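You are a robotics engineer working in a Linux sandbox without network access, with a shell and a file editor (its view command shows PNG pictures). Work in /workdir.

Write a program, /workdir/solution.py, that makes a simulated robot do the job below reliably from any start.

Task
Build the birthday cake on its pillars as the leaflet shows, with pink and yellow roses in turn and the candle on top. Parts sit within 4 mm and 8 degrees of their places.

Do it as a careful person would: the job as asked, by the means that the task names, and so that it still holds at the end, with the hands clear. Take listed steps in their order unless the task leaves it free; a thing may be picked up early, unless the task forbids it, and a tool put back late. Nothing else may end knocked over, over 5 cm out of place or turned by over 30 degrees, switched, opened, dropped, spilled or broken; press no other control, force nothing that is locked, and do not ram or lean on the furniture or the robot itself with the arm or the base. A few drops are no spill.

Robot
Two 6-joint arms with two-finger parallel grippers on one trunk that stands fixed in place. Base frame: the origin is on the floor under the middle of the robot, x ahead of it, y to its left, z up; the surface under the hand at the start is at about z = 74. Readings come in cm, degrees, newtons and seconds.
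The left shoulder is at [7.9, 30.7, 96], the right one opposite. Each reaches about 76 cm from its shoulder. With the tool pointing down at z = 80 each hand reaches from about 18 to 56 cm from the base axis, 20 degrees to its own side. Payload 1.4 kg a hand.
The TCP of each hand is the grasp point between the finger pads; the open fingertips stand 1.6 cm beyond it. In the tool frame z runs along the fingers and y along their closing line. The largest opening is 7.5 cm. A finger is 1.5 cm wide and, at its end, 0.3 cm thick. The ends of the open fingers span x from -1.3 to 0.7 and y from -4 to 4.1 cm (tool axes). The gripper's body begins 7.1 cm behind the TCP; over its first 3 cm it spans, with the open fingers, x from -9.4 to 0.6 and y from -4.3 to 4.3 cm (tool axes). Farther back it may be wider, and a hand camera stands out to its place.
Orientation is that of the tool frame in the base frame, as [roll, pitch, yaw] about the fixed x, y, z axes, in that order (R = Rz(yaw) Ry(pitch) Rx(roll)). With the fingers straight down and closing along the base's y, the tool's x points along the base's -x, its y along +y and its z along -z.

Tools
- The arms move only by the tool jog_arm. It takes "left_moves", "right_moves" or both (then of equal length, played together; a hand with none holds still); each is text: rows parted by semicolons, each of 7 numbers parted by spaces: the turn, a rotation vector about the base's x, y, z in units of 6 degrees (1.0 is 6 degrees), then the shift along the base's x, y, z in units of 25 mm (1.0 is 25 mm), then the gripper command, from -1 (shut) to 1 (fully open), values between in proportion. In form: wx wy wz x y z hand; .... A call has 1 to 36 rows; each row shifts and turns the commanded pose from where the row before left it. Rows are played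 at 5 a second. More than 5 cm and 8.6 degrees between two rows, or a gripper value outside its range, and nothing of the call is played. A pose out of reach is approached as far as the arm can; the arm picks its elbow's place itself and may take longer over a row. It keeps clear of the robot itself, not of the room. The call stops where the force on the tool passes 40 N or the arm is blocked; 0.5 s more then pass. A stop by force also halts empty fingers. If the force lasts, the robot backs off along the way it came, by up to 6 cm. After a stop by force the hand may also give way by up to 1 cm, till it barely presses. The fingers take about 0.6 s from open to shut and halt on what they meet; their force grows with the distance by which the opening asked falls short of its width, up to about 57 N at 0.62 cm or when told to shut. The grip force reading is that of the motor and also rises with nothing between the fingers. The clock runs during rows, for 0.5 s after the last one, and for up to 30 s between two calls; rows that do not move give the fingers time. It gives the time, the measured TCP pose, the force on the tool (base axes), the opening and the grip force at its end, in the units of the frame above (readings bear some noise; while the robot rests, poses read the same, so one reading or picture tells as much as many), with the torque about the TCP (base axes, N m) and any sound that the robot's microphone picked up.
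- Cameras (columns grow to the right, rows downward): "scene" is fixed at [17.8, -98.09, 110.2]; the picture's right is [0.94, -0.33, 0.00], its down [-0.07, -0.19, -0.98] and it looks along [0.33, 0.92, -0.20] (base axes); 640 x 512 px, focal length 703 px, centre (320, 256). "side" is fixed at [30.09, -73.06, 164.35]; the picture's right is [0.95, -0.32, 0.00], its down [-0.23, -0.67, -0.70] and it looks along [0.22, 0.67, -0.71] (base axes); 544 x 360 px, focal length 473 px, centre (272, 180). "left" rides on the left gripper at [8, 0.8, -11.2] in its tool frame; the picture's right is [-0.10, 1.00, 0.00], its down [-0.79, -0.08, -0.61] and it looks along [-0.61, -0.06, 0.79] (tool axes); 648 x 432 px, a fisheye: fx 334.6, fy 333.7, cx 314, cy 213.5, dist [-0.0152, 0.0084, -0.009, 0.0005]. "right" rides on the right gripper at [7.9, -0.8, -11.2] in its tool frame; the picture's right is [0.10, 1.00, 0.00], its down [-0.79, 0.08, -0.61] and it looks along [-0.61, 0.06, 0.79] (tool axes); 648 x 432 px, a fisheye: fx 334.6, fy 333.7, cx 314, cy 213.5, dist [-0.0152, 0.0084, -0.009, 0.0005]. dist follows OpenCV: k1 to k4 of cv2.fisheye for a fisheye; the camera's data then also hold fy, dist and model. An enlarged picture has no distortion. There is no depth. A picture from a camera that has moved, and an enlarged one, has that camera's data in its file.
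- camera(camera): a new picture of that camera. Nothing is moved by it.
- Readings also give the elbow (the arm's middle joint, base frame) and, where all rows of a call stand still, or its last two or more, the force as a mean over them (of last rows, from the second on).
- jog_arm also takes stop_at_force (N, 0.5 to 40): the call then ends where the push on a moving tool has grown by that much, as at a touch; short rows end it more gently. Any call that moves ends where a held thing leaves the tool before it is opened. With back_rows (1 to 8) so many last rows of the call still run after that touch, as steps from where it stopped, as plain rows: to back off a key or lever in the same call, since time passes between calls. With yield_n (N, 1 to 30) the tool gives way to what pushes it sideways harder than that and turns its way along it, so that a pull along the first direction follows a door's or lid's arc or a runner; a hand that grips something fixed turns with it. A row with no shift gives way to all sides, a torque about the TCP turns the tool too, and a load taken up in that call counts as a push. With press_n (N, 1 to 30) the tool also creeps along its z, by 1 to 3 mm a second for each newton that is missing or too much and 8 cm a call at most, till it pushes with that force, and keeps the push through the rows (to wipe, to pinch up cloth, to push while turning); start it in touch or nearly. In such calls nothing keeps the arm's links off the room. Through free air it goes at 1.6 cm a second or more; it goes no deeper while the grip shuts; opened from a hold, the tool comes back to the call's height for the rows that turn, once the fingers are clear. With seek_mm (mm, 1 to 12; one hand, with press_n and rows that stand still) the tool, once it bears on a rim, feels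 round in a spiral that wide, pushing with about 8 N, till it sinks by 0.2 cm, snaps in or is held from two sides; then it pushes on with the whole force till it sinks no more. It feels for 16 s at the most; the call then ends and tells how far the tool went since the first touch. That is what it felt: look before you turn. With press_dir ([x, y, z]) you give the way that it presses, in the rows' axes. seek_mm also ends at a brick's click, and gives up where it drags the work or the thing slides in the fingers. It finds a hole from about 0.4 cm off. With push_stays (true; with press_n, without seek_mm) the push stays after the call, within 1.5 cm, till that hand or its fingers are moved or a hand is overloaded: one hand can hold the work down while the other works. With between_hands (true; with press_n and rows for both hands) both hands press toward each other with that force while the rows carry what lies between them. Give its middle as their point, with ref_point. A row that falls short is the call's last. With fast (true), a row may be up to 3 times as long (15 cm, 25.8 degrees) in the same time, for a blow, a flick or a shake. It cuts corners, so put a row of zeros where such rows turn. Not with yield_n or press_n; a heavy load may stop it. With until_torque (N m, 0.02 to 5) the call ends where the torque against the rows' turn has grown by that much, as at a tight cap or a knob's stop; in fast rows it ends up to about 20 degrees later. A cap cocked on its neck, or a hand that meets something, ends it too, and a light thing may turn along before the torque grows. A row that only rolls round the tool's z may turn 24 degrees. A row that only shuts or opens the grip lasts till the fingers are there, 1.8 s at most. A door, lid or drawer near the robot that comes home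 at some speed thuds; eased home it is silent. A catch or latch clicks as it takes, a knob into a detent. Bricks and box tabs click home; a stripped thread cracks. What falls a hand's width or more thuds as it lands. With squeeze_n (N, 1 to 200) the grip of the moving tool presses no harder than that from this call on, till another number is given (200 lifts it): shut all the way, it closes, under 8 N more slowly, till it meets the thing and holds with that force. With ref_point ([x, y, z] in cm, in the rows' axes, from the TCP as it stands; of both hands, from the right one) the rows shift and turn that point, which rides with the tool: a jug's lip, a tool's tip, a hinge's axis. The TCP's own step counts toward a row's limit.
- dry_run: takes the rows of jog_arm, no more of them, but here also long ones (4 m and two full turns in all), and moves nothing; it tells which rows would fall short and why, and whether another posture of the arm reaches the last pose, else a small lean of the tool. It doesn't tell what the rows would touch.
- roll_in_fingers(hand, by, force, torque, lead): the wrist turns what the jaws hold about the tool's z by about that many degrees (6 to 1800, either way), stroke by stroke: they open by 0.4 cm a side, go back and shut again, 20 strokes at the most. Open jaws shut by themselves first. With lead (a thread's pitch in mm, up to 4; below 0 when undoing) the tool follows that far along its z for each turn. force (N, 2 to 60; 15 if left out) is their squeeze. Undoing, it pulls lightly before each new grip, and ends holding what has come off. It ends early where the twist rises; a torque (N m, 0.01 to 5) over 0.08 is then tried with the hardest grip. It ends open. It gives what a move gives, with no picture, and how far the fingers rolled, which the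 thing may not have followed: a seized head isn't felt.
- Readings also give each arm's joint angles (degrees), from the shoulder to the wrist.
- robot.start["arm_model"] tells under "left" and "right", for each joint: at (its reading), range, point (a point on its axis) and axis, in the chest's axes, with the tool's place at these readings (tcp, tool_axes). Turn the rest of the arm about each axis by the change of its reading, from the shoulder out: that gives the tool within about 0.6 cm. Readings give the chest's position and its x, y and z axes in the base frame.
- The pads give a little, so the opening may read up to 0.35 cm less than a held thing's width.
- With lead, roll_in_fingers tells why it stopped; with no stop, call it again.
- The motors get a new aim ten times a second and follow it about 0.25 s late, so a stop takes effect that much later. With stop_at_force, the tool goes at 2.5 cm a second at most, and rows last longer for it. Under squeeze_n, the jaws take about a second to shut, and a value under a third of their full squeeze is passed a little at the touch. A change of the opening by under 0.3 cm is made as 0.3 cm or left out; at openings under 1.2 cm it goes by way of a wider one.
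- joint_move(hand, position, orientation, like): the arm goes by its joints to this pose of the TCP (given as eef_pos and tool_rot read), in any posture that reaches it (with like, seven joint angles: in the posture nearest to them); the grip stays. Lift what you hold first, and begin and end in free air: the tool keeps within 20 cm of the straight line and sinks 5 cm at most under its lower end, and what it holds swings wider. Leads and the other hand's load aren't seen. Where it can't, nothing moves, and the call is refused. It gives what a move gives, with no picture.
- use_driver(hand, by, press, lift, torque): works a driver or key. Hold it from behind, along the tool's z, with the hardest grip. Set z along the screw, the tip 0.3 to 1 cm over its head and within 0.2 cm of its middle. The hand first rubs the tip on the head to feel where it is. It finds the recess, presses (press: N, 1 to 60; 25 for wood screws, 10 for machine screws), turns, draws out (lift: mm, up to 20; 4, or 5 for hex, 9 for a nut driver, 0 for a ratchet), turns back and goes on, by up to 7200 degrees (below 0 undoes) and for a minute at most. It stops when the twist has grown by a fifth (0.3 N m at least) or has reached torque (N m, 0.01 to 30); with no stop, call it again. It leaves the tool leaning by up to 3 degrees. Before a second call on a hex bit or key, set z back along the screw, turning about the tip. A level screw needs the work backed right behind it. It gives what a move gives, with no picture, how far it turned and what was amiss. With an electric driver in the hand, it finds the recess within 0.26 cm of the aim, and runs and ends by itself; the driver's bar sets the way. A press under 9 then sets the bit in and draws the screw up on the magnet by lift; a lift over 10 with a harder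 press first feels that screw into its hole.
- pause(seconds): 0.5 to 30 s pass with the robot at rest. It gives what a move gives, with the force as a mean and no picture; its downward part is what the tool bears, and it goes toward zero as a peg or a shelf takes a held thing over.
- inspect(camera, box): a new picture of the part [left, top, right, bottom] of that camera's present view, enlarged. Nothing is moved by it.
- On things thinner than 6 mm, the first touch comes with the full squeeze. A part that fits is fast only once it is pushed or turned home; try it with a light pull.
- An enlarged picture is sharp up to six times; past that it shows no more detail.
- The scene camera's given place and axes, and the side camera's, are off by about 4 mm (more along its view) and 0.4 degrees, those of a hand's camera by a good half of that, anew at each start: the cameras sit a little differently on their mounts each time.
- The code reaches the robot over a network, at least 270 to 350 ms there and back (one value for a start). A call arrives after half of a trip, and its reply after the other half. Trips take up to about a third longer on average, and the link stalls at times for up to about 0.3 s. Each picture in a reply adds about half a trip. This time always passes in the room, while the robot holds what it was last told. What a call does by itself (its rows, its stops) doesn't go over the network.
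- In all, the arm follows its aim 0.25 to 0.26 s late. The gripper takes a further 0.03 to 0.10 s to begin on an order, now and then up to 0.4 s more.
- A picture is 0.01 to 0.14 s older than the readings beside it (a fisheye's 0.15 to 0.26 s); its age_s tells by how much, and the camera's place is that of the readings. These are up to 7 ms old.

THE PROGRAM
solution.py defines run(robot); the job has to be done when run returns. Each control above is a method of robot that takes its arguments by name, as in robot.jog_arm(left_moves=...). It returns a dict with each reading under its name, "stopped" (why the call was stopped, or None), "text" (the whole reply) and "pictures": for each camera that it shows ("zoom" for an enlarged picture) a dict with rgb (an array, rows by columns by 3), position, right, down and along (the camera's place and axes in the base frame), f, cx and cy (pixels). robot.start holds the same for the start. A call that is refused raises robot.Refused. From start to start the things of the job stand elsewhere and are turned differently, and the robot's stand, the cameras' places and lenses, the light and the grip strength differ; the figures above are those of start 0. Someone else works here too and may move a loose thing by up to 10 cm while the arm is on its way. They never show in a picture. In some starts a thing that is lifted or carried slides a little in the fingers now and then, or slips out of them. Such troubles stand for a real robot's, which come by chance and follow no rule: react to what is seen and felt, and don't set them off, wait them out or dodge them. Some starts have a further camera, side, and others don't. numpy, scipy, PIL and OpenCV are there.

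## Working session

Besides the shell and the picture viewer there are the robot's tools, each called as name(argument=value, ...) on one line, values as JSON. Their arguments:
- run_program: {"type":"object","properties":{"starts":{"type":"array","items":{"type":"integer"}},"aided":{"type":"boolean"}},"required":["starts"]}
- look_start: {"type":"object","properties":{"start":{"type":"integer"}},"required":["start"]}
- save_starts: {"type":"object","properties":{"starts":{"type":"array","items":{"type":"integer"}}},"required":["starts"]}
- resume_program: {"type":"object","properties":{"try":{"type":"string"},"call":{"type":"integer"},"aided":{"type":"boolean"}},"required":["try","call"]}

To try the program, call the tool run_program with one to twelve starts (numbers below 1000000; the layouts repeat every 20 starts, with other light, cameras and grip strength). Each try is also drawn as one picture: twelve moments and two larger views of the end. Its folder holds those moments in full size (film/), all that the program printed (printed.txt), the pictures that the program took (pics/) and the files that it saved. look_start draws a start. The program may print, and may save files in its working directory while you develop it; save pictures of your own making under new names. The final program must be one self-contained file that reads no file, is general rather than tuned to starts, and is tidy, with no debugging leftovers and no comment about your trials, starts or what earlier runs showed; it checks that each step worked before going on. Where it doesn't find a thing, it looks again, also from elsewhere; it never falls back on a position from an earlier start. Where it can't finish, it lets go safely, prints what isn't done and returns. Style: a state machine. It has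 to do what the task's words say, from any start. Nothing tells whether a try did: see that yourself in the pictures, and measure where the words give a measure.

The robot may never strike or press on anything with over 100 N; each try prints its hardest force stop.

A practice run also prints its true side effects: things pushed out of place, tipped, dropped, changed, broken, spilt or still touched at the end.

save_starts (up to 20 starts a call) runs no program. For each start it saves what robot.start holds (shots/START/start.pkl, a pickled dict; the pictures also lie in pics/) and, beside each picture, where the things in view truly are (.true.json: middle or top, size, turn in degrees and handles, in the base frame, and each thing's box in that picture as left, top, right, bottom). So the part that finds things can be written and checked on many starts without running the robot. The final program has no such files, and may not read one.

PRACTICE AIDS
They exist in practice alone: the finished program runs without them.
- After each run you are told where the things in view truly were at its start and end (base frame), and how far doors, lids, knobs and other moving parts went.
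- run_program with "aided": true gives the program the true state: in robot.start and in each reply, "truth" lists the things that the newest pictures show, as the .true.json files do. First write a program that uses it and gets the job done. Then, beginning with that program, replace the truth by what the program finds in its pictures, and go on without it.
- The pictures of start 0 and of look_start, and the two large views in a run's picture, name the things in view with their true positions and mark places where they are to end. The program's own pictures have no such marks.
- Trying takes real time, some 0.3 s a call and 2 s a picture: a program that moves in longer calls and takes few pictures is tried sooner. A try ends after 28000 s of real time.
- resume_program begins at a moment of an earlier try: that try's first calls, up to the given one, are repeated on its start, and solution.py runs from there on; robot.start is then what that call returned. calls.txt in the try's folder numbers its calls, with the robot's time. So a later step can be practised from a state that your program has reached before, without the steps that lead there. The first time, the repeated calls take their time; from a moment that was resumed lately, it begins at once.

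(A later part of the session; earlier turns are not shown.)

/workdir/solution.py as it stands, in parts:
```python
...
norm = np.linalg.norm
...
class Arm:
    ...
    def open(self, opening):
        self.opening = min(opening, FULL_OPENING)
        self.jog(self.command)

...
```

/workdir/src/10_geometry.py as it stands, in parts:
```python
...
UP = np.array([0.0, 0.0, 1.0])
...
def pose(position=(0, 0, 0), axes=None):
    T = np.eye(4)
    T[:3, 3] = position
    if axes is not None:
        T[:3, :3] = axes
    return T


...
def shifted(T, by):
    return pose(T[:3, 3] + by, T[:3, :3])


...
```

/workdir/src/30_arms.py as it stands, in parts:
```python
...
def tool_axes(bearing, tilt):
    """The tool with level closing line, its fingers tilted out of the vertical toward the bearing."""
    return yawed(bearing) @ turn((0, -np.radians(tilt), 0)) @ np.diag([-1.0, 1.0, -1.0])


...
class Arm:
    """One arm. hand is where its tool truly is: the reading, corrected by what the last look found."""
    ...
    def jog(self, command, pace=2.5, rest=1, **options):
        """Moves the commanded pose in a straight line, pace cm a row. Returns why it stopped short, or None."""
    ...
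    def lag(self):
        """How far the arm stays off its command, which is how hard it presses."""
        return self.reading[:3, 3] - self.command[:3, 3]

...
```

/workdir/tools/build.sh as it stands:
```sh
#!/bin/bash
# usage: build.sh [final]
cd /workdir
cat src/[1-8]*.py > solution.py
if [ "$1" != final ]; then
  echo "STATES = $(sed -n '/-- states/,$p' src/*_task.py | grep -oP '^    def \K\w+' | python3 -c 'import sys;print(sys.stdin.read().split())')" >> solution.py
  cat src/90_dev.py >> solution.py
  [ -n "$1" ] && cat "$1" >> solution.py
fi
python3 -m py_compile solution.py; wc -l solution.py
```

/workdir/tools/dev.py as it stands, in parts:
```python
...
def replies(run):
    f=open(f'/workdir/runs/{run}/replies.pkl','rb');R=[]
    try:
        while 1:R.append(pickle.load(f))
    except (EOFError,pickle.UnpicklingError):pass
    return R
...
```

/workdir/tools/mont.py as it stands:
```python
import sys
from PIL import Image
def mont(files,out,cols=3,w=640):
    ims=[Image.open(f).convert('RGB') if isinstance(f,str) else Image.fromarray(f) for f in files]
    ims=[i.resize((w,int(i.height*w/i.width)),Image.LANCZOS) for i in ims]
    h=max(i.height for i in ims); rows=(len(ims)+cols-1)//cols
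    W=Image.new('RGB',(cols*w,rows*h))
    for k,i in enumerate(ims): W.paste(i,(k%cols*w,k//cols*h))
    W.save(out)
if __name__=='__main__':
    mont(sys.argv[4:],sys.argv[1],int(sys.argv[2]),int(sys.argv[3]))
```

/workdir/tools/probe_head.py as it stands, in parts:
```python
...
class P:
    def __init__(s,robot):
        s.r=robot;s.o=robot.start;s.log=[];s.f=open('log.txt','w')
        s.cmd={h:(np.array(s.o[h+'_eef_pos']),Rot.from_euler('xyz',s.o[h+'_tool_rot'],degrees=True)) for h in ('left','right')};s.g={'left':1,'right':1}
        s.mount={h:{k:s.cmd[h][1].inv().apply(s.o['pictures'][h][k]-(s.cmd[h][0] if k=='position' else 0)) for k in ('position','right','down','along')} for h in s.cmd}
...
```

View /tmp/o.png

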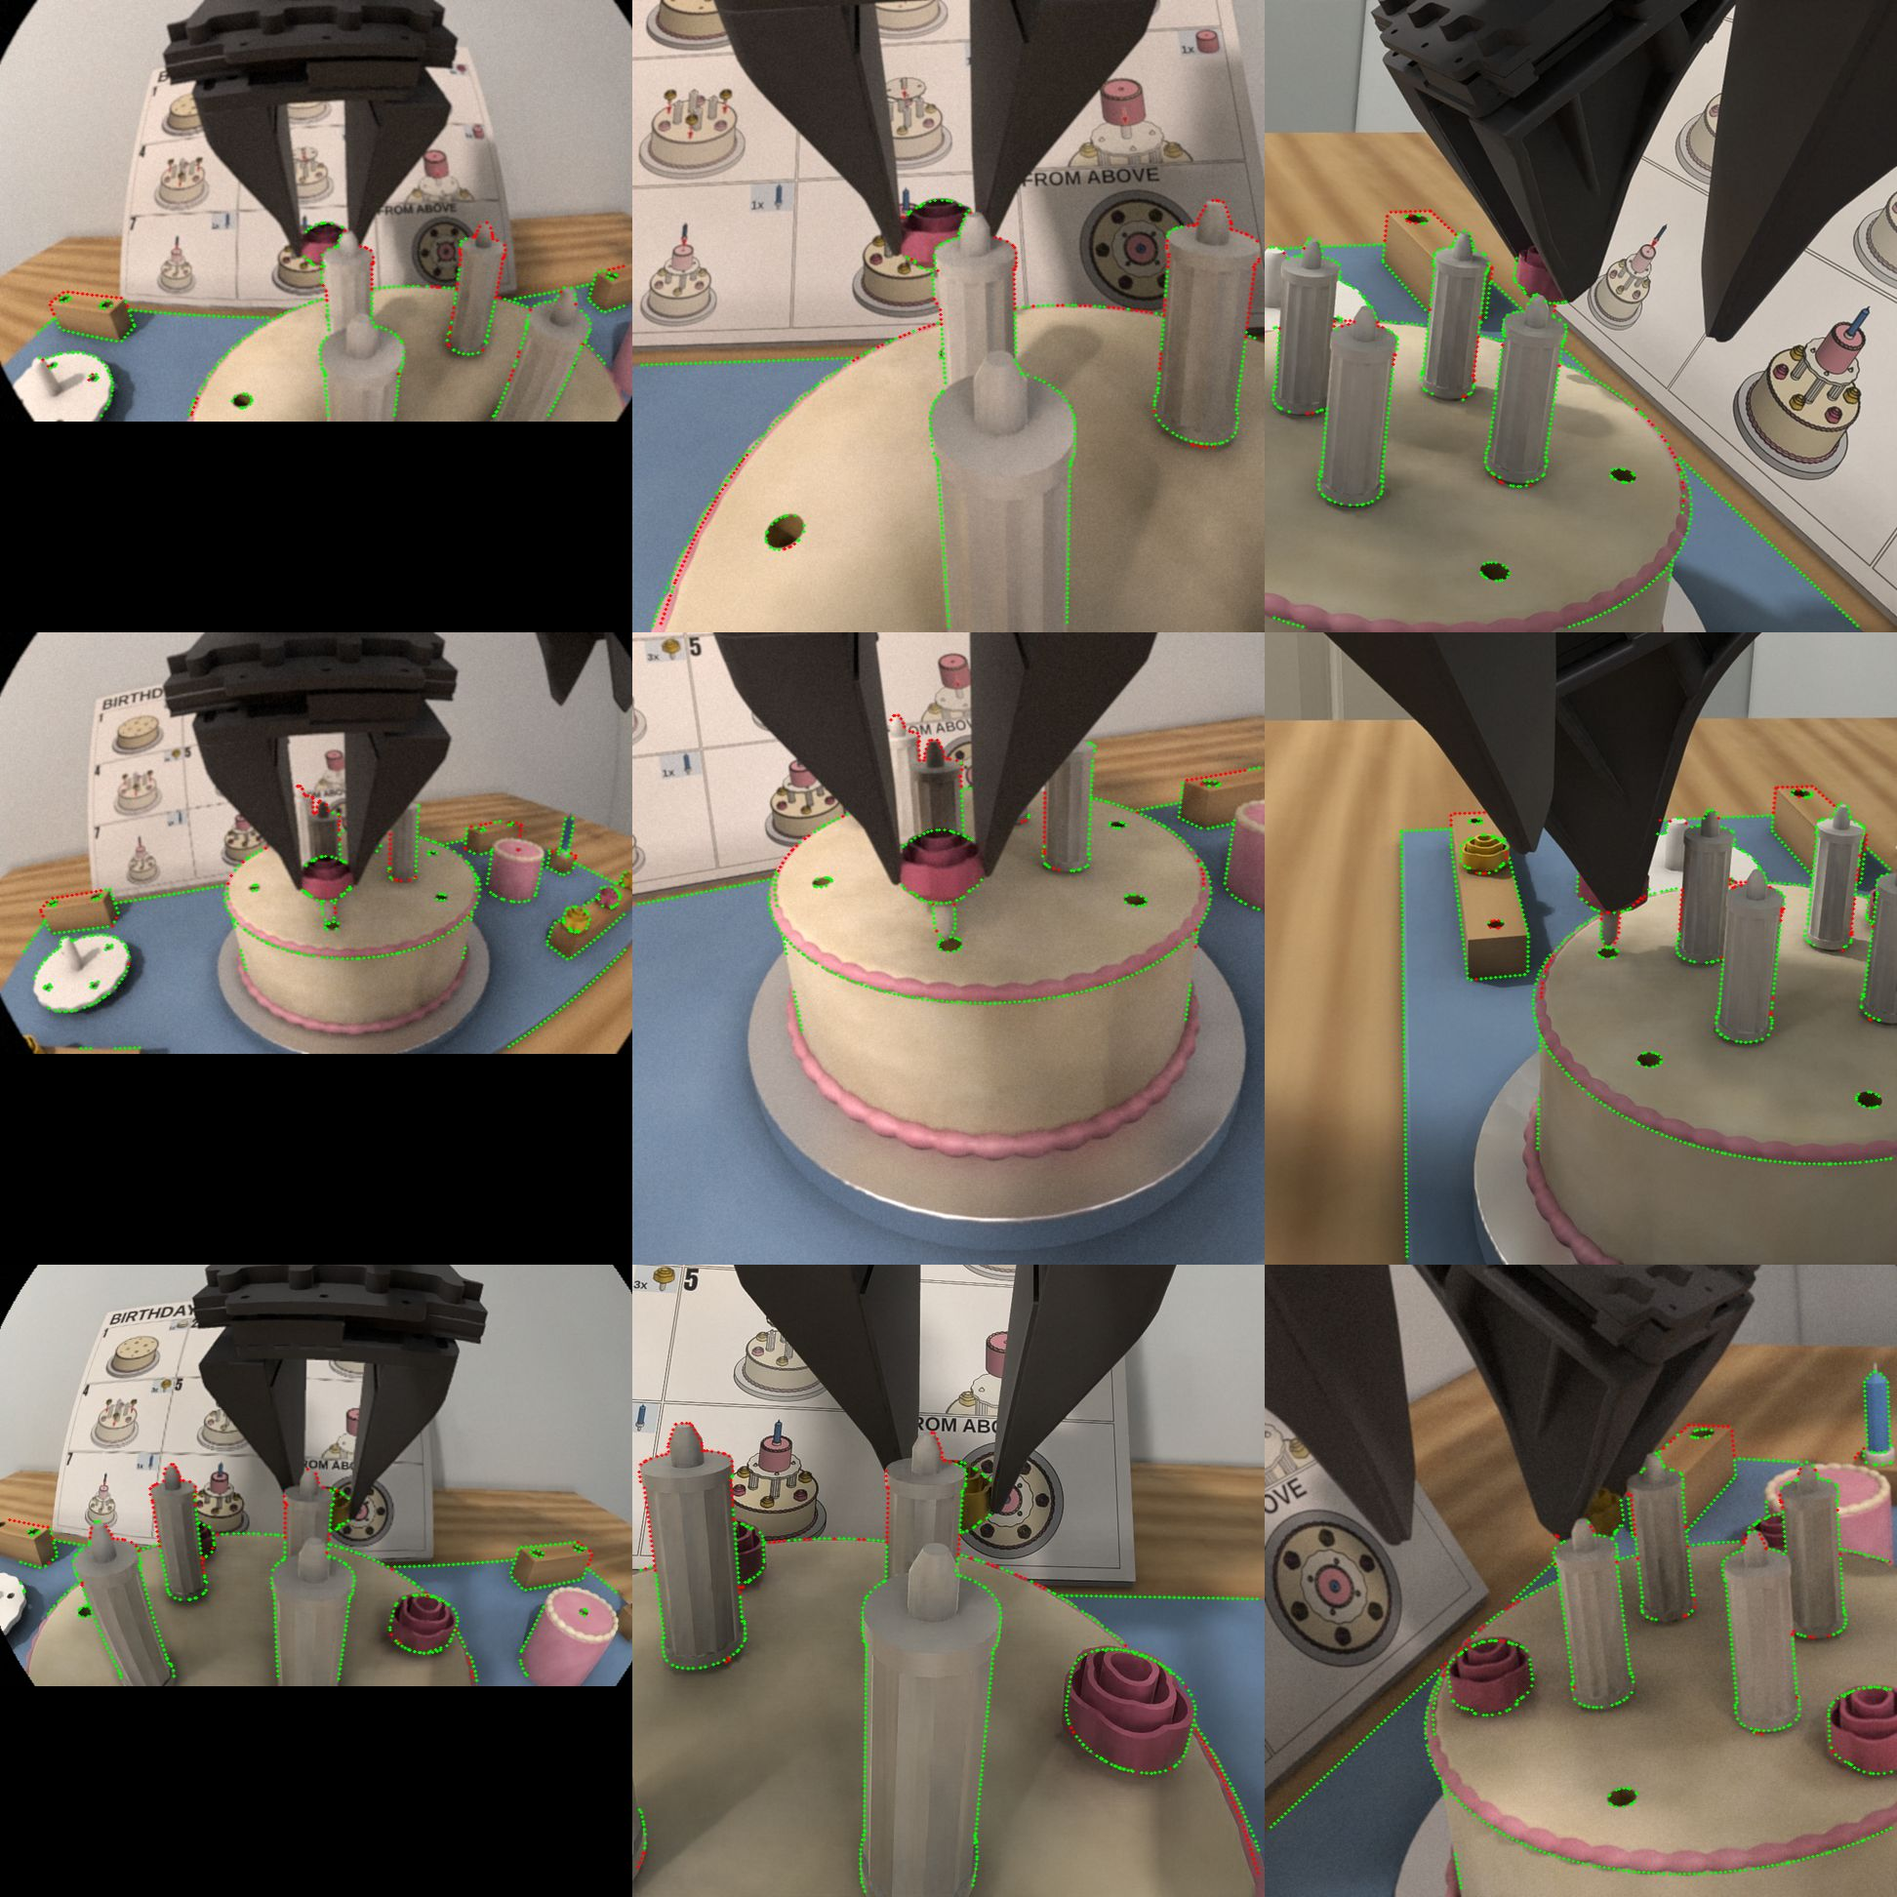

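```bash
cd /workdir && ls -l --time-style=full-iso runs/007_start*/log.txt runs/007_start*/solution.py | cut -c25-; cat > /tmp/a.py <<'E'
exec(open('/workdir/tools/dev.py').read())
R=replies('007_start1')
last={}
for i,(n,kw,o) in enumerate(R):
    if n=='jog_arm':
        for a in('left','right'):
            if a+'_moves' in kw:
                rows=np.array([[float(v) for v in r.split()] for r in kw[a+'_moves'].split(';')])
                if 369<i<440 and a in last:
                    print(i,len(rows),'cmd',rows[:,3:6].sum(0)*2.5,'rot %.1f'%norm(rows[:,:3].sum(0)*6),'got',np.array(o[a+'_eef_pos'])-last[a][a+'_eef_pos'],'dq',np.array(o[a+'_joint angles'])-last[a][a+'_joint angles'],'dt %.1f'%(o['time_s']-t))
                last[a]=o
        t=o['time_s']
E
python3 /tmp/a.py
```

```text
 75686 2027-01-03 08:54:44.516725480 +0000 runs/007_start1/log.txt
 62383 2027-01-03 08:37:45.864359293 +0000 runs/007_start1/solution.py
 21101 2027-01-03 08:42:09.788766147 +0000 runs/007_start2/log.txt
 62383 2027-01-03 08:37:45.926212308 +0000 runs/007_start2/solution.py
 13435 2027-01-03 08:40:36.199832577 +0000 runs/007_start3/log.txt
 62383 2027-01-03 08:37:46.178468978 +0000 runs/007_start3/solution.py
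 19658 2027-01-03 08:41:46.565675626 +0000 runs/007_start4/log.txt
 62383 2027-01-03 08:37:46.076249675 +0000 runs/007_start4/solution.py
373 3 cmd [-0.02 -0.07 -0.52] rot 3.4 got [ 0.01 -0.02 -0.57] dq [  0.5   5.8   0.  -10.6   7.2   1.7  -0.4] dt 4.4
374 2 cmd [-0.03 -0.04  0.04] rot 0.0 got [ 0.09 -0.03  0.15] dq [-0.1  0.   0.  -0.2  0.1  0.  -0.1] dt 1.2
375 2 cmd [-0.1  -0.02 -0.08] rot 0.0 got [-0.15 -0.01 -0.27] dq [ 0.1 -1.4  0.   3.3 -2.   0.   0. ] dt 1.2
376 2 cmd [ 0.02 -0.01  0.14] rot 0.0 got [ 0.01 -0.05  0.31] dq [ 0.   0.4  0.  -1.6  1.2  0.   0. ] dt 1.2
377 2 cmd [ 0.01  0.03 -0.11] rot 0.0 got [ 0.02  0.06 -0.15] dq [ 0.   0.5  0.  -0.5  0.3  0.1  0. ] dt 1.2
381 2 cmd [-0.11 -0.25  0.31] rot 0.6 got [-0.25 -0.32  0.05] dq [ 0.  -1.5  0.   2.8 -1.   0.3 -0.2] dt 4.2
382 2 cmd [0.11 0.06 0.21] rot 0.0 got [0.21 0.06 0.5 ] dq [-0.1  0.6  0.  -2.2  1.1  0.1  0. ] dt 1.3
383 2 cmd [-0.05  0.01 -0.19] rot 0.0 got [-0.11 -0.01 -0.27] dq [ 0.1 -0.1  0.   0.5 -0.2  0.   0. ] dt 1.2
387 2 cmd [ 0.09 -0.   -0.07] rot 1.5 got [ 0.09 -0.07 -0.25] dq [ 0.1 -1.9  0.   4.8 -3.9  0.9 -0.3] dt 4.0
388 2 cmd [-0.    0.05  0.14] rot 0.0 got [0.12 0.16 0.32] dq [ 0.1  0.1  0.  -0.8  0.3  0.   0. ] dt 1.3
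389 2 cmd [-0.1  -0.07 -0.11] rot 0.0 got [-0.22 -0.1  -0.33] dq [ 0.  -0.5  0.   1.8 -0.8  0.   0. ] dt 1.2
390 2 cmd [0.08 0.01 0.15] rot 0.0 got [0.15 0.07 0.34] dq [ 0.1  0.1  0.  -1.   0.5  0.   0. ] dt 1.2
391 2 cmd [-0.04 -0.05 -0.12] rot 0.0 got [-0.19 -0.12 -0.39] dq [-0.1 -0.5  0.   1.7 -0.9  0.   0. ] dt 1.2
392 2 cmd [0.11 0.05 0.19] rot 0.0 got [0.14 0.08 0.38] dq [ 0.   0.3  0.  -1.4  0.8  0.   0. ] dt 1.3
396 2 cmd [ 0.11  0.18 -0.39] rot 1.2 got [ 0.18  0.08 -0.3 ] dq [-0.1  2.3  0.  -3.9  2.2 -0.4 -0.4] dt 4.2
397 2 cmd [-0.06  0.08 -0.07] rot 0.0 got [-0.03  0.05  0.  ] dq [0.1 0.  0.  0.  0.  0.  0. ] dt 1.3
398 2 cmd [-0.04  0.04 -0.07] rot 0.0 got [-0.08  0.   -0.11] dq [ 0.   0.   0.   0.2 -0.1  0.   0. ] dt 1.2
399 2 cmd [0.03 0.04 0.01] rot 0.0 got [0.1  0.07 0.11] dq [ 0.   0.3  0.  -0.9  0.4  0.   0.1] dt 1.2
400 2 cmd [-0.05 -0.02 -0.07] rot 0.0 got [0. 0. 0.] dq [0. 0. 0. 0. 0. 0. 0.] dt 1.2
401 2 cmd [-0.05 -0.02 -0.07] rot 0.0 got [-0.12 -0.03 -0.22] dq [ 0.1  0.   0.   0.5 -0.2  0.   0. ] dt 1.2
405 2 cmd [-0.09 -0.08  0.41] rot 0.3 got [-0.03 -0.02  0.57] dq [ 0.  -0.2  0.  -1.   1.2  0.2  0.4] dt 4.2
406 2 cmd [-0.05 -0.05 -0.13] rot 0.0 got [-0.25 -0.08 -0.55] dq [ 0.  -0.5  0.   2.2 -1.1 -0.1  0. ] dt 1.2
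407 2 cmd [0.15 0.02 0.31] rot 0.0 got [0.31 0.09 0.62] dq [ 0.   0.9  0.  -2.9  1.5  0.1  0. ] dt 1.2
408 2 cmd [-0.1  -0.06 -0.18] rot 0.0 got [-0.17 -0.06 -0.49] dq [ 0.  -0.1  0.   0.9 -0.4  0.   0. ] dt 1.2
409 2 cmd [ 0.04 -0.01  0.21] rot 0.0 got [0.16 0.08 0.46] dq [ 0.   0.1  0.  -0.9  0.3  0.   0. ] dt 1.3
410 2 cmd [-0.09 -0.07 -0.16] rot 0.0 got [-0.2  -0.21 -0.42] dq [-0.1 -0.6  0.   1.8 -0.7 -0.1  0. ] dt 1.2
414 2 cmd [0.17 0.02 0.21] rot 0.4 got [0.16 0.11 0.21] dq [ 0.1  0.4  0.  -1.1  0.4  0.4  0. ] dt 4.1
415 2 cmd [ 0.   -0.07 -0.  ] rot 0.0 got [ 0.   -0.09  0.03] dq [-0.1 -0.2  0.   0.3 -0.1  0.   0. ] dt 1.2
416 3 cmd [ 0.  -0.  -0.4] rot 0.0 got [-0.05  0.04 -0.45] dq [ 0.1 -0.1  0.   1.4 -1.1  0.   0. ] dt 1.4
417 3 cmd [ 0.03 -0.02 -0.4 ] rot 0.0 got [ 0.08  0.02 -0.28] dq [-0.1 -0.2  0.   0.9 -1.1  0.  -0.1] dt 1.5
418 3 cmd [-0.02 -0.04 -0.4 ] rot 0.0 got [ 0.08 -0.03 -0.22] dq [ 0.  -0.5  0.   1.7 -1.4  0.   0. ] dt 1.3
419 6 cmd [-0.05 -0.03 -1.09] rot 0.0 got [-0.04  0.05 -1.18] dq [ 0.1 -0.5  0.   3.6 -3.4  0.1  0. ] dt 2.0
420 2 cmd [0. 0. 0.] rot 0.0 got [ 0.   -0.05 -0.02] dq [-0.1  0.1  0.   0.   0.1  0.   0. ] dt 1.4
421 5 cmd [0.   0.   2.75] rot 0.0 got [-0.03 -0.16  2.59] dq [-0.1  0.6  0.  -7.1  6.9  0.1 -0.1] dt 1.9
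424 3 cmd [ 0.15 -0.04  2.6 ] rot 0.5 got [ 0.06 -0.08  2.88] dq [  0.    4.5   0.  -15.6  10.7   0.2   0. ] dt 4.3
425 13 cmd [-13.44 -25.48   0.  ] rot 30.2 got [-13.51 -25.35  -0.26] dq [-22.8 -54.4   0.   92.1 -33.6   1.8   8.1] dt 3.4
426 5 cmd [ 0.    0.   -7.86] rot 0.0 got [-0.06  0.03 -7.85] dq [  0.1   8.6   0.    8.6 -17.4   0.    0.1] dt 1.8
428 5 cmd [-0.1   0.26 -3.07] rot 1.2 got [ 0.05  0.23 -2.92] dq [ 0.6  5.   0.   0.6 -4.7  0.6  0.1] dt 2.5
430 2 cmd [-0.11 -0.03  0.07] rot 0.0 got [-0.1   0.1  -0.06] dq [0.1 0.  0.  0.2 0.  0.1 0.1] dt 2.0
431 2 cmd [-0.03 -0.11  0.11] rot 0.0 got [-0.1  -0.2   0.06] dq [-0.2 -0.3  0.   0.2  0.   0.  -0.1] dt 1.2
432 2 cmd [0.05 0.05 0.07] rot 0.0 got [0.02 0.1  0.03] dq [0.1 0.  0.  0.  0.  0.  0.1] dt 1.2
433 2 cmd [ 0.03 -0.03  0.04] rot 0.0 got [ 0.08 -0.03  0.11] dq [-0.1 -0.1  0.  -0.2  0.1  0.   0. ] dt 1.2
435 2 cmd [ 0.07 -0.14 -0.04] rot 0.0 got [ 0.06 -0.19  0.07] dq [-0.2  0.   0.   0.   0.   0.  -0.2] dt 1.9
436 2 cmd [ 0.03  0.02 -0.09] rot 0.0 got [-0.01  0.02 -0.01] dq [0. 0. 0. 0. 0. 0. 0.] dt 1.2
437 2 cmd [ 0.03  0.   -0.09] rot 0.0 got [ 0.   -0.09 -0.09] dq [-0.1  0.1  0.   0.1 -0.2  0.  -0.2] dt 1.2
438 2 cmd [ 0.03  0.07 -0.01] rot 0.0 got [ 0.12  0.09 -0.05] dq [ 0.1  0.2  0.  -0.3  0.   0.   0. ] dt 1.2
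439 2 cmd [-0.06  0.    0.03] rot 0.0 got [ 0.   -0.07 -0.01] dq [-0.1  0.   0.   0.   0.   0.   0. ] dt 1.3
```

```bash
cd /workdir && cat > /tmp/probe.py <<'E'
def run(robot):
    arms=[Arm(robot,"left"),Arm(robot,"right")]
    rng=np.random.default_rng(1);out=[]
    for arm,p,b in ((arms[1],(58.5,-4,92),-8),(arms[0],(48,8,92),-15)):
        home=arm.command
        base=pose(p,tool_axes(b,35))
        arm.jog(shifted(base,5*UP));arm.jog(base)
        for rows,rest in ((1,0),(1,1),(1,4),(3,1),(6,1),(12,1)):
            for k in range(25):
                goal=shifted(base,rng.normal(size=3)*0.1)
                d=goal[:3,3]-arm.command[:3,3];before=arm.reading[:3,3];lag0=arm.lag()
                arm.jog(goal,norm(d)/rows*1.001,rest)
                out.append((arm.name,rows,rest,d,arm.reading[:3,3]-before,lag0,arm.lag()))
        for pace in (0.1,0.25,0.5):
            for k in range(10):
                goal=shifted(base,rng.normal(size=3)*(0.1,0.1,0))
                arm.jog(shifted(goal,UP),0.5)
                d=goal[:3,3]-arm.command[:3,3];before=arm.reading[:3,3];lag0=arm.lag()
                arm.jog(goal,pace*1.001)
                out.append((arm.name,-pace,1,d,arm.reading[:3,3]-before,lag0,arm.lag()))
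        arm.jog(shifted(base,5*UP));arm.jog(pose((35,arm.side*30,99),tool_axes(0,20)))
    pickle.dump(out,open("probe.pkl","wb"))
E
tools/build.sh /tmp/probe.py
```

```text
1287 solution.py
```

run_program(starts=[1,2,3], aided=true)

```text
start 1: the program ran to its end; ended at 809 s after 428 calls; force stops 0; side effects: none; picture: runs/008_start1/film.png
truly, at the start (base frame, cm): cake pillar middle [65.3, 23.0, 80.4], turned -90.0 degrees; cake pillar middle [65.3, 29.0, 80.4], turned -90.0 degrees; cake pillar middle [65.3, -29.0, 80.4], turned -90.0 degrees; cake pillar middle [65.3, -23.0, 80.4], turned -90.0 degrees; pink sugar rose middle [45.3, 16.0, 76.8], turned -90.0 degrees; yellow sugar rose middle [45.3, 22.5, 76.8], turned -90.0 degrees; pink sugar rose middle [45.3, -22.5, 76.8], turned -90.0 degrees; yellow sugar rose middle [45.3, -16.0, 76.8], turned -90.0 degrees; pink sugar rose middle [45.3, 29.0, 76.8], turned -90.0 degrees; yellow sugar rose middle [45.3, -29.0, 76.8], turned -90.0 degrees; tier plate middle [55.3, 22.0, 77.5], turned -90.0 degrees; pink top tier middle [55.3, -19.0, 77.0], turned -90.0 degrees; blue candle middle [55.3, -29.0, 78.5], turned -90.0 degrees; iced cake middle [53.3, 0.0, 78.4], turned -90.0 degrees; blue work board middle [55.3, 0.0, 75.9], turned -90.0 degrees
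truly, at the end (base frame, cm): cake pillar middle [65.3, 23.0, 80.4], turned -90.0 degrees; cake pillar middle [65.3, 29.0, 80.4], turned -90.0 degrees; cake pillar middle [65.3, -29.0, 80.4], turned -90.0 degrees; cake pillar middle [65.3, -23.0, 80.4], turned -90.0 degrees; pink sugar rose middle [45.3, 16.0, 76.8], turned -90.0 degrees; yellow sugar rose middle [45.3, 22.5, 76.8], turned -90.0 degrees; pink sugar rose middle [45.3, -22.5, 76.8], turned -90.0 degrees; yellow sugar rose middle [45.3, -16.0, 76.8], turned -90.0 degrees; pink sugar rose middle [45.3, 29.0, 76.8], turned -90.0 degrees; yellow sugar rose middle [45.3, -29.0, 76.8], turned -90.0 degrees; tier plate middle [55.3, 22.0, 77.5], turned -90.0 degrees; pink top tier middle [55.3, -19.0, 77.0], turned -90.0 degrees; blue candle middle [55.3, -29.0, 78.5], turned -90.0 degrees; iced cake middle [53.3, 0.0, 78.4], turned -90.0 degrees; blue work board middle [55.3, 0.0, 75.9], turned -90.0 degrees

start 2: the program ran to its end; ended at 836 s after 428 calls; force stops 0; side effects: none; picture: runs/008_start2/film.png
truly, at the start (base frame, cm): cake pillar middle [65.3, 23.0, 80.4], turned -90.0 degrees; cake pillar middle [65.3, 29.0, 80.4], turned -90.0 degrees; cake pillar middle [65.3, -29.0, 80.4], turned -90.0 degrees; cake pillar middle [65.3, -23.0, 80.4], turned -90.0 degrees; pink sugar rose middle [45.3, 16.0, 76.8], turned -90.0 degrees; yellow sugar rose middle [45.3, 22.5, 76.8], turned -90.0 degrees; pink sugar rose middle [45.3, -22.5, 76.8], turned -90.0 degrees; yellow sugar rose middle [45.3, -16.0, 76.8], turned -90.0 degrees; pink sugar rose middle [45.3, 29.0, 76.8], turned -90.0 degrees; yellow sugar rose middle [45.3, -29.0, 76.8], turned -90.0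 degrees; tier plate middle [55.3, 22.0, 77.5], turned -90.0 degrees; pink top tier middle [55.3, -19.0, 77.0], turned -90.0 degrees; blue candle middle [55.3, -29.0, 78.5], turned -90.0 degrees; iced cake middle [53.3, 0.0, 78.4], turned -90.0 degrees; blue work board middle [55.3, 0.0, 75.9], turned -90.0 degrees
truly, at the end (base frame, cm): cake pillar middle [65.3, 23.0, 80.4], turned -90.0 degrees; cake pillar middle [65.3, 29.0, 80.4], turned -90.0 degrees; cake pillar middle [65.3, -29.0, 80.4], turned -90.0 degrees; cake pillar middle [65.3, -23.0, 80.4], turned -90.0 degrees; pink sugar rose middle [45.3, 16.0, 76.8], turned -90.0 degrees; yellow sugar rose middle [45.3, 22.5, 76.8], turned -90.0 degrees; pink sugar rose middle [45.3, -22.5, 76.8], turned -90.0 degrees; yellow sugar rose middle [45.3, -16.0, 76.8], turned -90.0 degrees; pink sugar rose middle [45.3, 29.0, 76.8], turned -90.0 degrees; yellow sugar rose middle [45.3, -29.0, 76.8], turned -90.0 degrees; tier plate middle [55.3, 22.0, 77.5], turned -90.0 degrees; pink top tier middle [55.3, -19.0, 77.0], turned -90.0 degrees; blue candle middle [55.3, -29.0, 78.5], turned -90.0 degrees; iced cake middle [53.3, 0.0, 78.4], turned -90.0 degrees; blue work board middle [55.3, 0.0, 75.9], turned -90.0 degrees

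start 3: the program ran to its end; ended at 807 s after 428 calls; force stops 0; side effects: none; picture: runs/008_start3/film.png
truly, at the start (base frame, cm): cake pillar middle [65.3, 23.0, 80.4], turned -90.0 degrees; cake pillar middle [65.3, 29.0, 80.4], turned -90.0 degrees; cake pillar middle [65.3, -29.0, 80.4], turned -90.0 degrees; cake pillar middle [65.3, -23.0, 80.4], turned -90.0 degrees; pink sugar rose middle [45.3, 16.0, 76.8], turned -90.0 degrees; yellow sugar rose middle [45.3, 22.5, 76.8], turned -90.0 degrees; pink sugar rose middle [45.3, -22.5, 76.8], turned -90.0 degrees; yellow sugar rose middle [45.3, -16.0, 76.8], turned -90.0 degrees; pink sugar rose middle [45.3, 29.0, 76.8], turned -90.0 degrees; yellow sugar rose middle [45.3, -29.0, 76.8], turned -90.0 degrees; tier plate middle [55.3, 22.0, 77.5], turned -90.0 degrees; pink top tier middle [55.3, -19.0, 77.0], turned -90.0 degrees; blue candle middle [55.3, -29.0, 78.5], turned -90.0 degrees; iced cake middle [53.3, 0.0, 78.4], turned -90.0 degrees; blue work board middle [55.3, 0.0, 75.9], turned -90.0 degrees
truly, at the end (base frame, cm): cake pillar middle [65.3, 23.0, 80.4], turned -90.0 degrees; cake pillar middle [65.3, 29.0, 80.4], turned -90.0 degrees; cake pillar middle [65.3, -29.0, 80.4], turned -90.0 degrees; cake pillar middle [65.3, -23.0, 80.4], turned -90.0 degrees; pink sugar rose middle [45.3, 16.0, 76.8], turned -90.0 degrees; yellow sugar rose middle [45.3, 22.5, 76.8], turned -90.0 degrees; pink sugar rose middle [45.3, -22.5, 76.8], turned -90.0 degrees; yellow sugar rose middle [45.3, -16.0, 76.8], turned -90.0 degrees; pink sugar rose middle [45.3, 29.0, 76.8], turned -90.0 degrees; yellow sugar rose middle [45.3, -29.0, 76.8], turned -90.0 degrees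; tier plate middle [55.3, 22.0, 77.5], turned -90.0 degrees; pink top tier middle [55.3, -19.0, 77.0], turned -90.0 degrees; blue candle middle [55.3, -29.0, 78.5], turned -90.0 degrees; iced cake middle [53.3, 0.0, 78.4], turned -90.0 degrees; blue work board middle [55.3, 0.0, 75.9], turned -90.0 degrees
```

```bash
cd /workdir; cat > /tmp/a.py <<'E'
import pickle,numpy as np
np.set_printoptions(suppress=True,linewidth=200,precision=2)
for s in (1,2,3):
    O=pickle.load(open(f'/workdir/runs/008_start{s}/probe.pkl','rb'))
    keys=list(dict.fromkeys(o[:3] for o in O))
    for k in keys:
        d,g,l0,l=(np.array([o[i] for o in O if o[:3]==k]) for i in (3,4,5,6))
        gain=(d*g).sum(0)/(d*d).sum(0)
        if s==1 or k[0]=='right' and k[1:] in((1,1),(6,1),(-.25,1)) or k[1:]==(1,1): print(s,k,'gain',gain,'res',(g-gain*d).std(0),'lag mean',l.mean(0),'sd',l.std(0))
O=pickle.load(open(f'/workdir/runs/008_start1/probe.pkl','rb'))
for o in O[100:112]:print(o[1],o[3],o[4],o[6])
E
python3 /tmp/a.py
```

```text
1 ('right', 1, 0) gain [1.18 1.15 1.17] res [0.05 0.05 0.11] lag mean [-3.99 -2.83  0.26] sd [0.06 0.07 0.08]
1 ('right', 1, 1) gain [1.25 0.87 0.68] res [0.06 0.06 0.12] lag mean [-3.96 -2.88  0.3 ] sd [0.04 0.05 0.1 ]
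1 ('right', 1, 4) gain [0.99 0.84 0.92] res [0.06 0.07 0.11] lag mean [-3.97 -2.91  0.23] sd [0.05 0.06 0.09]
1 ('right', 3, 1) gain [0.99 0.73 0.97] res [0.08 0.07 0.12] lag mean [-4.   -2.9   0.23] sd [0.06 0.07 0.1 ]
1 ('right', 6, 1) gain [1.19 0.86 0.64] res [0.09 0.07 0.17] lag mean [-3.97 -2.84  0.24] sd [0.06 0.06 0.12]
1 ('right', 12, 1) gain [1.42 1.08 1.  ] res [0.1  0.07 0.13] lag mean [-4.11 -2.73  0.29] sd [0.08 0.05 0.09]
1 ('right', -0.1, 1) gain [ nan  nan 0.99] res [ nan  nan 0.08] lag mean [-4.25 -2.81  0.21] sd [0.05 0.06 0.08]
1 ('right', -0.25, 1) gain [ nan  nan 1.02] res [ nan  nan 0.13] lag mean [-4.25 -2.79  0.06] sd [0.06 0.04 0.09]
1 ('right', -0.5, 1) gain [ nan  nan 0.98] res [ nan  nan 0.14] lag mean [-4.25 -2.87  0.  ] sd [0.07 0.05 0.12]
1 ('left', 1, 0) gain [0.79 0.79 0.67] res [0.05 0.05 0.08] lag mean [-0.02 -0.14 -0.04] sd [0.04 0.06 0.07]
1 ('left', 1, 1) gain [0.9  0.84 0.98] res [0.07 0.04 0.09] lag mean [ 0.01 -0.1  -0.  ] sd [0.07 0.04 0.1 ]
1 ('left', 1, 4) gain [1.16 0.89 0.84] res [0.07 0.06 0.12] lag mean [-0.07 -0.07 -0.  ] sd [0.07 0.06 0.09]
1 ('left', 3, 1) gain [0.72 0.92 0.72] res [0.07 0.05 0.08] lag mean [-0.1  -0.11  0.03] sd [0.06 0.06 0.07]
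1 ('left', 6, 1) gain [1.03 0.97 0.9 ] res [0.06 0.06 0.08] lag mean [-0.15  0.    0.04] sd [0.05 0.06 0.06]
1 ('left', 12, 1) gain [0.89 0.74 0.77] res [0.09 0.08 0.1 ] lag mean [-0.11  0.01  0.06] sd [0.06 0.09 0.09]
1 ('left', -0.1, 1) gain [ nan  nan 0.83] res [ nan  nan 0.08] lag mean [-0.16 -0.1   0.2 ] sd [0.06 0.05 0.08]
1 ('left', -0.25, 1) gain [ nan  nan 0.84] res [ nan  nan 0.11] lag mean [-0.11 -0.04  0.14] sd [0.04 0.04 0.07]
1 ('left', -0.5, 1) gain [ nan  nan 0.86] res [ nan  nan 0.11] lag mean [-0.03 -0.08  0.04] sd [0.07 0.04 0.09]
2 ('right', 1, 1) gain [1.04 0.87 1.03] res [0.06 0.06 0.12] lag mean [-2.74 -2.48  0.1 ] sd [0.06 0.07 0.1 ]
2 ('right', 6, 1) gain [0.95 0.91 0.68] res [0.08 0.07 0.14] lag mean [-2.72 -2.46  0.12] sd [0.06 0.06 0.1 ]
2 ('right', -0.25, 1) gain [ nan  nan 0.99] res [ nan  nan 0.16] lag mean [-2.96 -2.46 -0.01] sd [0.05 0.05 0.11]
2 ('left', 1, 1) gain [1.19 0.9  1.14] res [0.07 0.05 0.1 ] lag mean [-0.07 -0.09 -0.01] sd [0.06 0.05 0.08]
3 ('right', 1, 1) gain [1.09 0.97 1.  ] res [0.08 0.05 0.12] lag mean [-3.73 -2.6   0.64] sd [0.05 0.03 0.09]
3 ('right', 6, 1) gain [1.08 0.93 0.45] res [0.08 0.04 0.12] lag mean [-3.71 -2.56  0.57] sd [0.06 0.05 0.09]
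3 ('right', -0.25, 1) gain [ nan  nan 1.16] res [ nan  nan 0.08] lag mean [-3.96 -2.59  0.4 ] sd [0.03 0.04 0.04]
3 ('left', 1, 1) gain [1.23 0.93 1.14] res [0.06 0.04 0.09] lag mean [-0.12  0.07 -0.08] sd [0.05 0.03 0.07]
6 [-0.13 -0.19 -0.02] [-0.2  -0.15 -0.22] [-4.03 -2.8   0.13]
6 [-0.01  0.03  0.02] [0. 0. 0.] [-4.02 -2.83  0.11]
6 [ 0.21 -0.01  0.06] [0.45 0.02 0.35] [-3.78 -2.8   0.4 ]
6 [-0.05 -0.03  0.11] [-0.15 -0.07 -0.05] [-3.89 -2.84  0.24]
6 [-0.16 -0.05 -0.18] [-0.27 -0.13 -0.14] [-4.   -2.92  0.28]
6 [ 0.05 -0.06  0.03] [-0.02 -0.12 -0.02] [-4.07 -2.98  0.22]
6 [-0.16  0.28 -0.  ] [0.03 0.34 0.17] [-3.88 -2.92  0.4 ]
6 [ 0.1  -0.23 -0.03] [-0.03 -0.14 -0.17] [-4.02 -2.83  0.26]
6 [ 0.04 -0.01 -0.05] [ 0.12 -0.05  0.05] [-3.94 -2.87  0.36]
6 [0.   0.05 0.19] [0.06 0.08 0.26] [-3.88 -2.84  0.44]
6 [ 0.13  0.05 -0.05] [ 0.03  0.06 -0.18] [-3.98 -2.83  0.3 ]
6 [-0.25  0.06 -0.05] [-0.29 -0.01 -0.23] [-4.03 -2.9   0.12]/tmp/a.py:8: RuntimeWarning: invalid value encountered in divide
  gain=(d*g).sum(0)/(d*d).sum(0)
```

```bash
cd /workdir && grep -A4 "^GRIP" runs/007_start1/log.txt | grep "fit\|GRIP" | cut -c1-150; grep -A12 "^INSERT.*\(plate\|tier\|candle\)" runs/007_start1/log.txt | grep -v "hand . err" | cut -c1-150
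```

```text
GRIP t=44.1 call=28 cpu=11 pillar [ 2.4  2.4 -6. ] left bearing 4 tilt 44
    fit pillar [65.65 23.14 78.7 ] lean 0.4 sup 1.00 8 doubt 0.057 est-true [ 0.16  0.18 -0.35] tilt 0 yaw -90.0 o006
GRIP t=109.9 call=73 cpu=18 pillar [ 2.4 -2.4 -6. ] right bearing -3 tilt 45
    fit pillar [ 65.68 -22.82  78.64] lean 3.9 sup 1.00 7 doubt 0.048 est-true [-0.01  0.16 -0.43] tilt 0 yaw -90.0 o014
GRIP t=186.9 call=128 cpu=26 pillar [-2.4  2.4 -6. ] left bearing -0 tilt 39
    fit pillar [65.54 29.16 78.9 ] lean 1.4 sup 1.00 14 doubt 0.052 est-true [ 0.11  0.21 -0.35] tilt 0 yaw -90.0 o023
GRIP t=273.0 call=190 cpu=36 pillar [-2.4 -2.4 -6. ] right bearing 1 tilt 40
    fit pillar [ 65.35 -28.86  78.62] lean 0.8 sup 1.00 18 doubt 0.039 est-true [ 0.07  0.16 -0.33] tilt 0 yaw -90.0 o033
GRIP t=346.8 call=240 cpu=47 pink rose [ 5.5  3.1 -1.6] left bearing 21 tilt 39
    fit pink rose [45.44 16.17 77.73] lean 2.8 sup 0.98 110 doubt 0.104 est-true [ 0.17  0.12 -0.37] tilt 0 yaw -90.0 o042
GRIP t=401.5 call=279 cpu=54 pink rose [-5.5  3.1 -1.6] left bearing 19 tilt 34
    fit pink rose [45.47 29.13 77.93] lean 3.1 sup 0.99 116 doubt 0.104 est-true [ 0.09  0.1  -0.37] tilt 0 yaw -90.0 o050
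GRIP t=466.2 call=326 cpu=63 pink rose [-0.  -6.3 -1.6] right bearing 16 tilt 34
    fit pink rose [ 45.42 -22.31  77.79] lean 2.4 sup 0.90 119 doubt 0.120 est-true [ 0.16  0.17 -0.41] tilt 0 yaw -90.0 o059
GRIP t=516.4 call=362 cpu=73 yellow rose [ 5.5 -3.2 -1.6] right bearing 60 tilt 40
    fit yellow rose [ 45.45 -15.84  77.93] lean 2.3 sup 0.99 82 doubt 0.115 est-true [ 0.22  0.11 -0.37] tilt 0 yaw -90.0 o067
GRIP t=627.6 call=448 cpu=88 yellow rose [-5.5 -3.2 -1.6] right bearing -39 tilt 35
    fit yellow rose [ 45.46 -28.78  77.96] lean 2.2 sup 0.94 93 doubt 0.104 est-true [ 0.11  0.25 -0.34] tilt 0 yaw -90.0 o080
GRIP t=678.0 call=483 cpu=95 yellow rose [ 0.   6.3 -1.6] left bearing -40 tilt 34
    fit yellow rose [45.47 22.73 77.96] lean 2.7 sup 0.97 107 doubt 0.118 est-true [ 0.22  0.28 -0.34] tilt 0 yaw -90.0 o087
GRIP t=722.3 call=514 cpu=102 plate [0.  0.  4.5] left bearing -34 tilt 34
    fit plate [55.48 22.14 78.67] lean 0.3 sup 0.99 344 doubt 0.030 est-true [ 0.29  0.14 -0.38] tilt 0 yaw -90.0 o094
GRIP t=790.3 call=564 cpu=112 top tier [0.  0.  0.4] right bearing 12 tilt 35
    fit top tier [ 55.82 -18.74  76.96] lean 0.8 sup 0.88 168 doubt 0.025 est-true [ 0.69  0.35 -0.79] tilt 1 yaw -90.0 o104
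GRIP t=844.5 call=601 cpu=118 candle [0.  0.  3.1] right bearing 1 tilt 40
    fit candle [ 55.23 -28.87  78.05] lean 2.2 sup 0.93 133 doubt 0.048 est-true [ 0.15  0.13 -0.36] tilt 0 yaw -90.0 o111
INSERT t=750.4 call=537 cpu=108 plate [0.  0.  4.5] left bearing -35 tilt 35
      jog#538 l hand [53.45  0.25 89.29] lag [ 0.01  0.16 -0.07] F [ 0.  -0.9 -0.5] w 1.14 
      jog#539 l hand [53.46  0.15 88.97] lag [0.01 0.08 0.01] F [ 0.1 -0.3  0.8] w 1.14 
      jog#540 l hand [53.48  0.13 88.53] lag [ 0.03  0.04 -0.03] F [ 1.4  0.4 -0.3] w 1.14 
      jog#541 l hand [53.59  0.08 88.45] lag [ 0.14 -0.04  0.05] F [1.9 0.4 1.3] w 1.14 
RELEASE t=758.9 call=541 cpu=108 plate [0.  0.  4.5] left bearing -35 tilt 35
      jog#542 l hand [53.57  0.08 88.42] lag [ 0.12 -0.04  0.02] F [ 0.1 -0.5 -0.1] w 1.95 
      jog#543 l hand [53.55  0.11 91.98] lag [ 0.1  -0.01 -0.22] F [-1.   0.3 -0.3] w 1.95 
CHECK t=762.3 call=543 cpu=108 plate [0.  0.  4.5] left bearing -34 tilt 35
    fit plate [53.62  0.09 86.1 ] lean 0.2 sup 0.96 149 doubt 0.017 est-true [ 0.21  0.19 -0.45] tilt 0 yaw -90.0 o098
CHOOSE t=762.3 call=545 cpu=109 plate [0.  0.  4.5] left bearing -34 tilt 35
--
INSERT t=814.0 call=582 cpu=116 top tier [0.  0.  0.4] right bearing 32 tilt 35
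      jog#583 r hand [53.45  0.09 92.66] lag [-0.07 -0.25 -0.44] F [ 1.1  1.5 -0.1] w 5.19 
      jog#584 r hand [53.51  0.07 92.39] lag [-0.06 -0.32 -0.31] F [ 0.8  1.3 -0.2] w 5.19 
      jog#585 r hand [53.51  0.07 91.99] lag [-0.09 -0.37 -0.31] F [ 1.1  0.6 -0.3] w 5.19 
      jog#586 r hand [53.51  0.22 90.69] lag [-0.13 -0.27 -0.41] F [ 0.4  0.6 -0.3] w 5.19 
      jog#587 r hand [53.56  0.27 90.17] lag [-0.12 -0.19 -0.22] F [ 1.   0.3 -1.2] w 5.19 
      jog#588 r hand [53.65  0.14 90.03] lag [-0.04 -0.28 -0.17] F [ 0.7  0.6 -1.3] w 5.19 
RELEASE t=826.1 call=588 cpu=116 top tier [0.  0.  0.4] right bearing 32 tilt 35
      jog#589 r hand [53.64  0.16 90.04] lag [-0.05 -0.26 -0.16] F [-0.7 -0.7  0.5] w 6.27 
      jog#590 r hand [53.8   0.32 94.43] lag [ 0.11 -0.1  -0.07] F [-0.9 -0.1 -0.6] w 6.27 
CHECK t=829.7 call=590 cpu=116 top tier [0.  0.  0.4] right bearing 32 tilt 35
--
INSERT t=862.9 call=615 cpu=122 candle [0.  0.  3.1] right bearing 35 tilt 40
      jog#616 r hand [53.58  0.29 95.21] lag [ 0.01 -0.06 -0.2 ] F [ 0.1 -0.2  0. ] w 1.11 
      jog#617 r hand [53.56  0.2  94.71] lag [-0.06 -0.11 -0.3 ] F [ 0.7  1.4 -0.6] w 1.11 
      jog#618 r hand [53.6   0.25 94.15] lag [-0.07 -0.06 -0.12] F [-0.5  0.6  0.2] w 1.11 
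      jog#619 r hand [53.64  0.25 94.  ] lag [-0.07 -0.03 -0.08] F [-0.7  0.9  0.9] w 1.11 
RELEASE t=871.5 call=619 cpu=122 candle [0.  0.  3.1] right bearing 35 tilt 40
      jog#620 r hand [53.62  0.32 93.96] lag [-0.09  0.04 -0.12] F [-1.7 -1.2 -0.7] w 1.92 
      jog#621 r hand [53.6   0.26 98.78] lag [-0.11 -0.02 -0.2 ] F [-1.8 -0.6 -0.7] w 1.92 
CHECK t=875.3 call=621 cpu=122 candle [0.  0.  3.1] right bearing 35 tilt 40
    fit candle [53.71  0.24 89.62] lean 0.1 sup 0.99 139 doubt 0.023 est-true [ 0.42  0.24 -0.38] tilt 0 yaw -56.0 o114
CHOOSE t=875.3 call=623 cpu=123 candle [0.  0.  3.1] right bearing 35 tilt 40
```

```bash
cd /workdir/runs/007_start1 && python3 -c "
import cv2,numpy as np
ims=[cv2.resize(cv2.imread(f'o{n:03d}.jpg')[200:460,648+194:648+454],None,fx=2.4,fy=2.4,interpolation=cv2.INTER_CUBIC) for n in (42,59,67)]
cv2.imwrite('/tmp/o.png',np.hstack(ims))"
```

```text
(no output)
```

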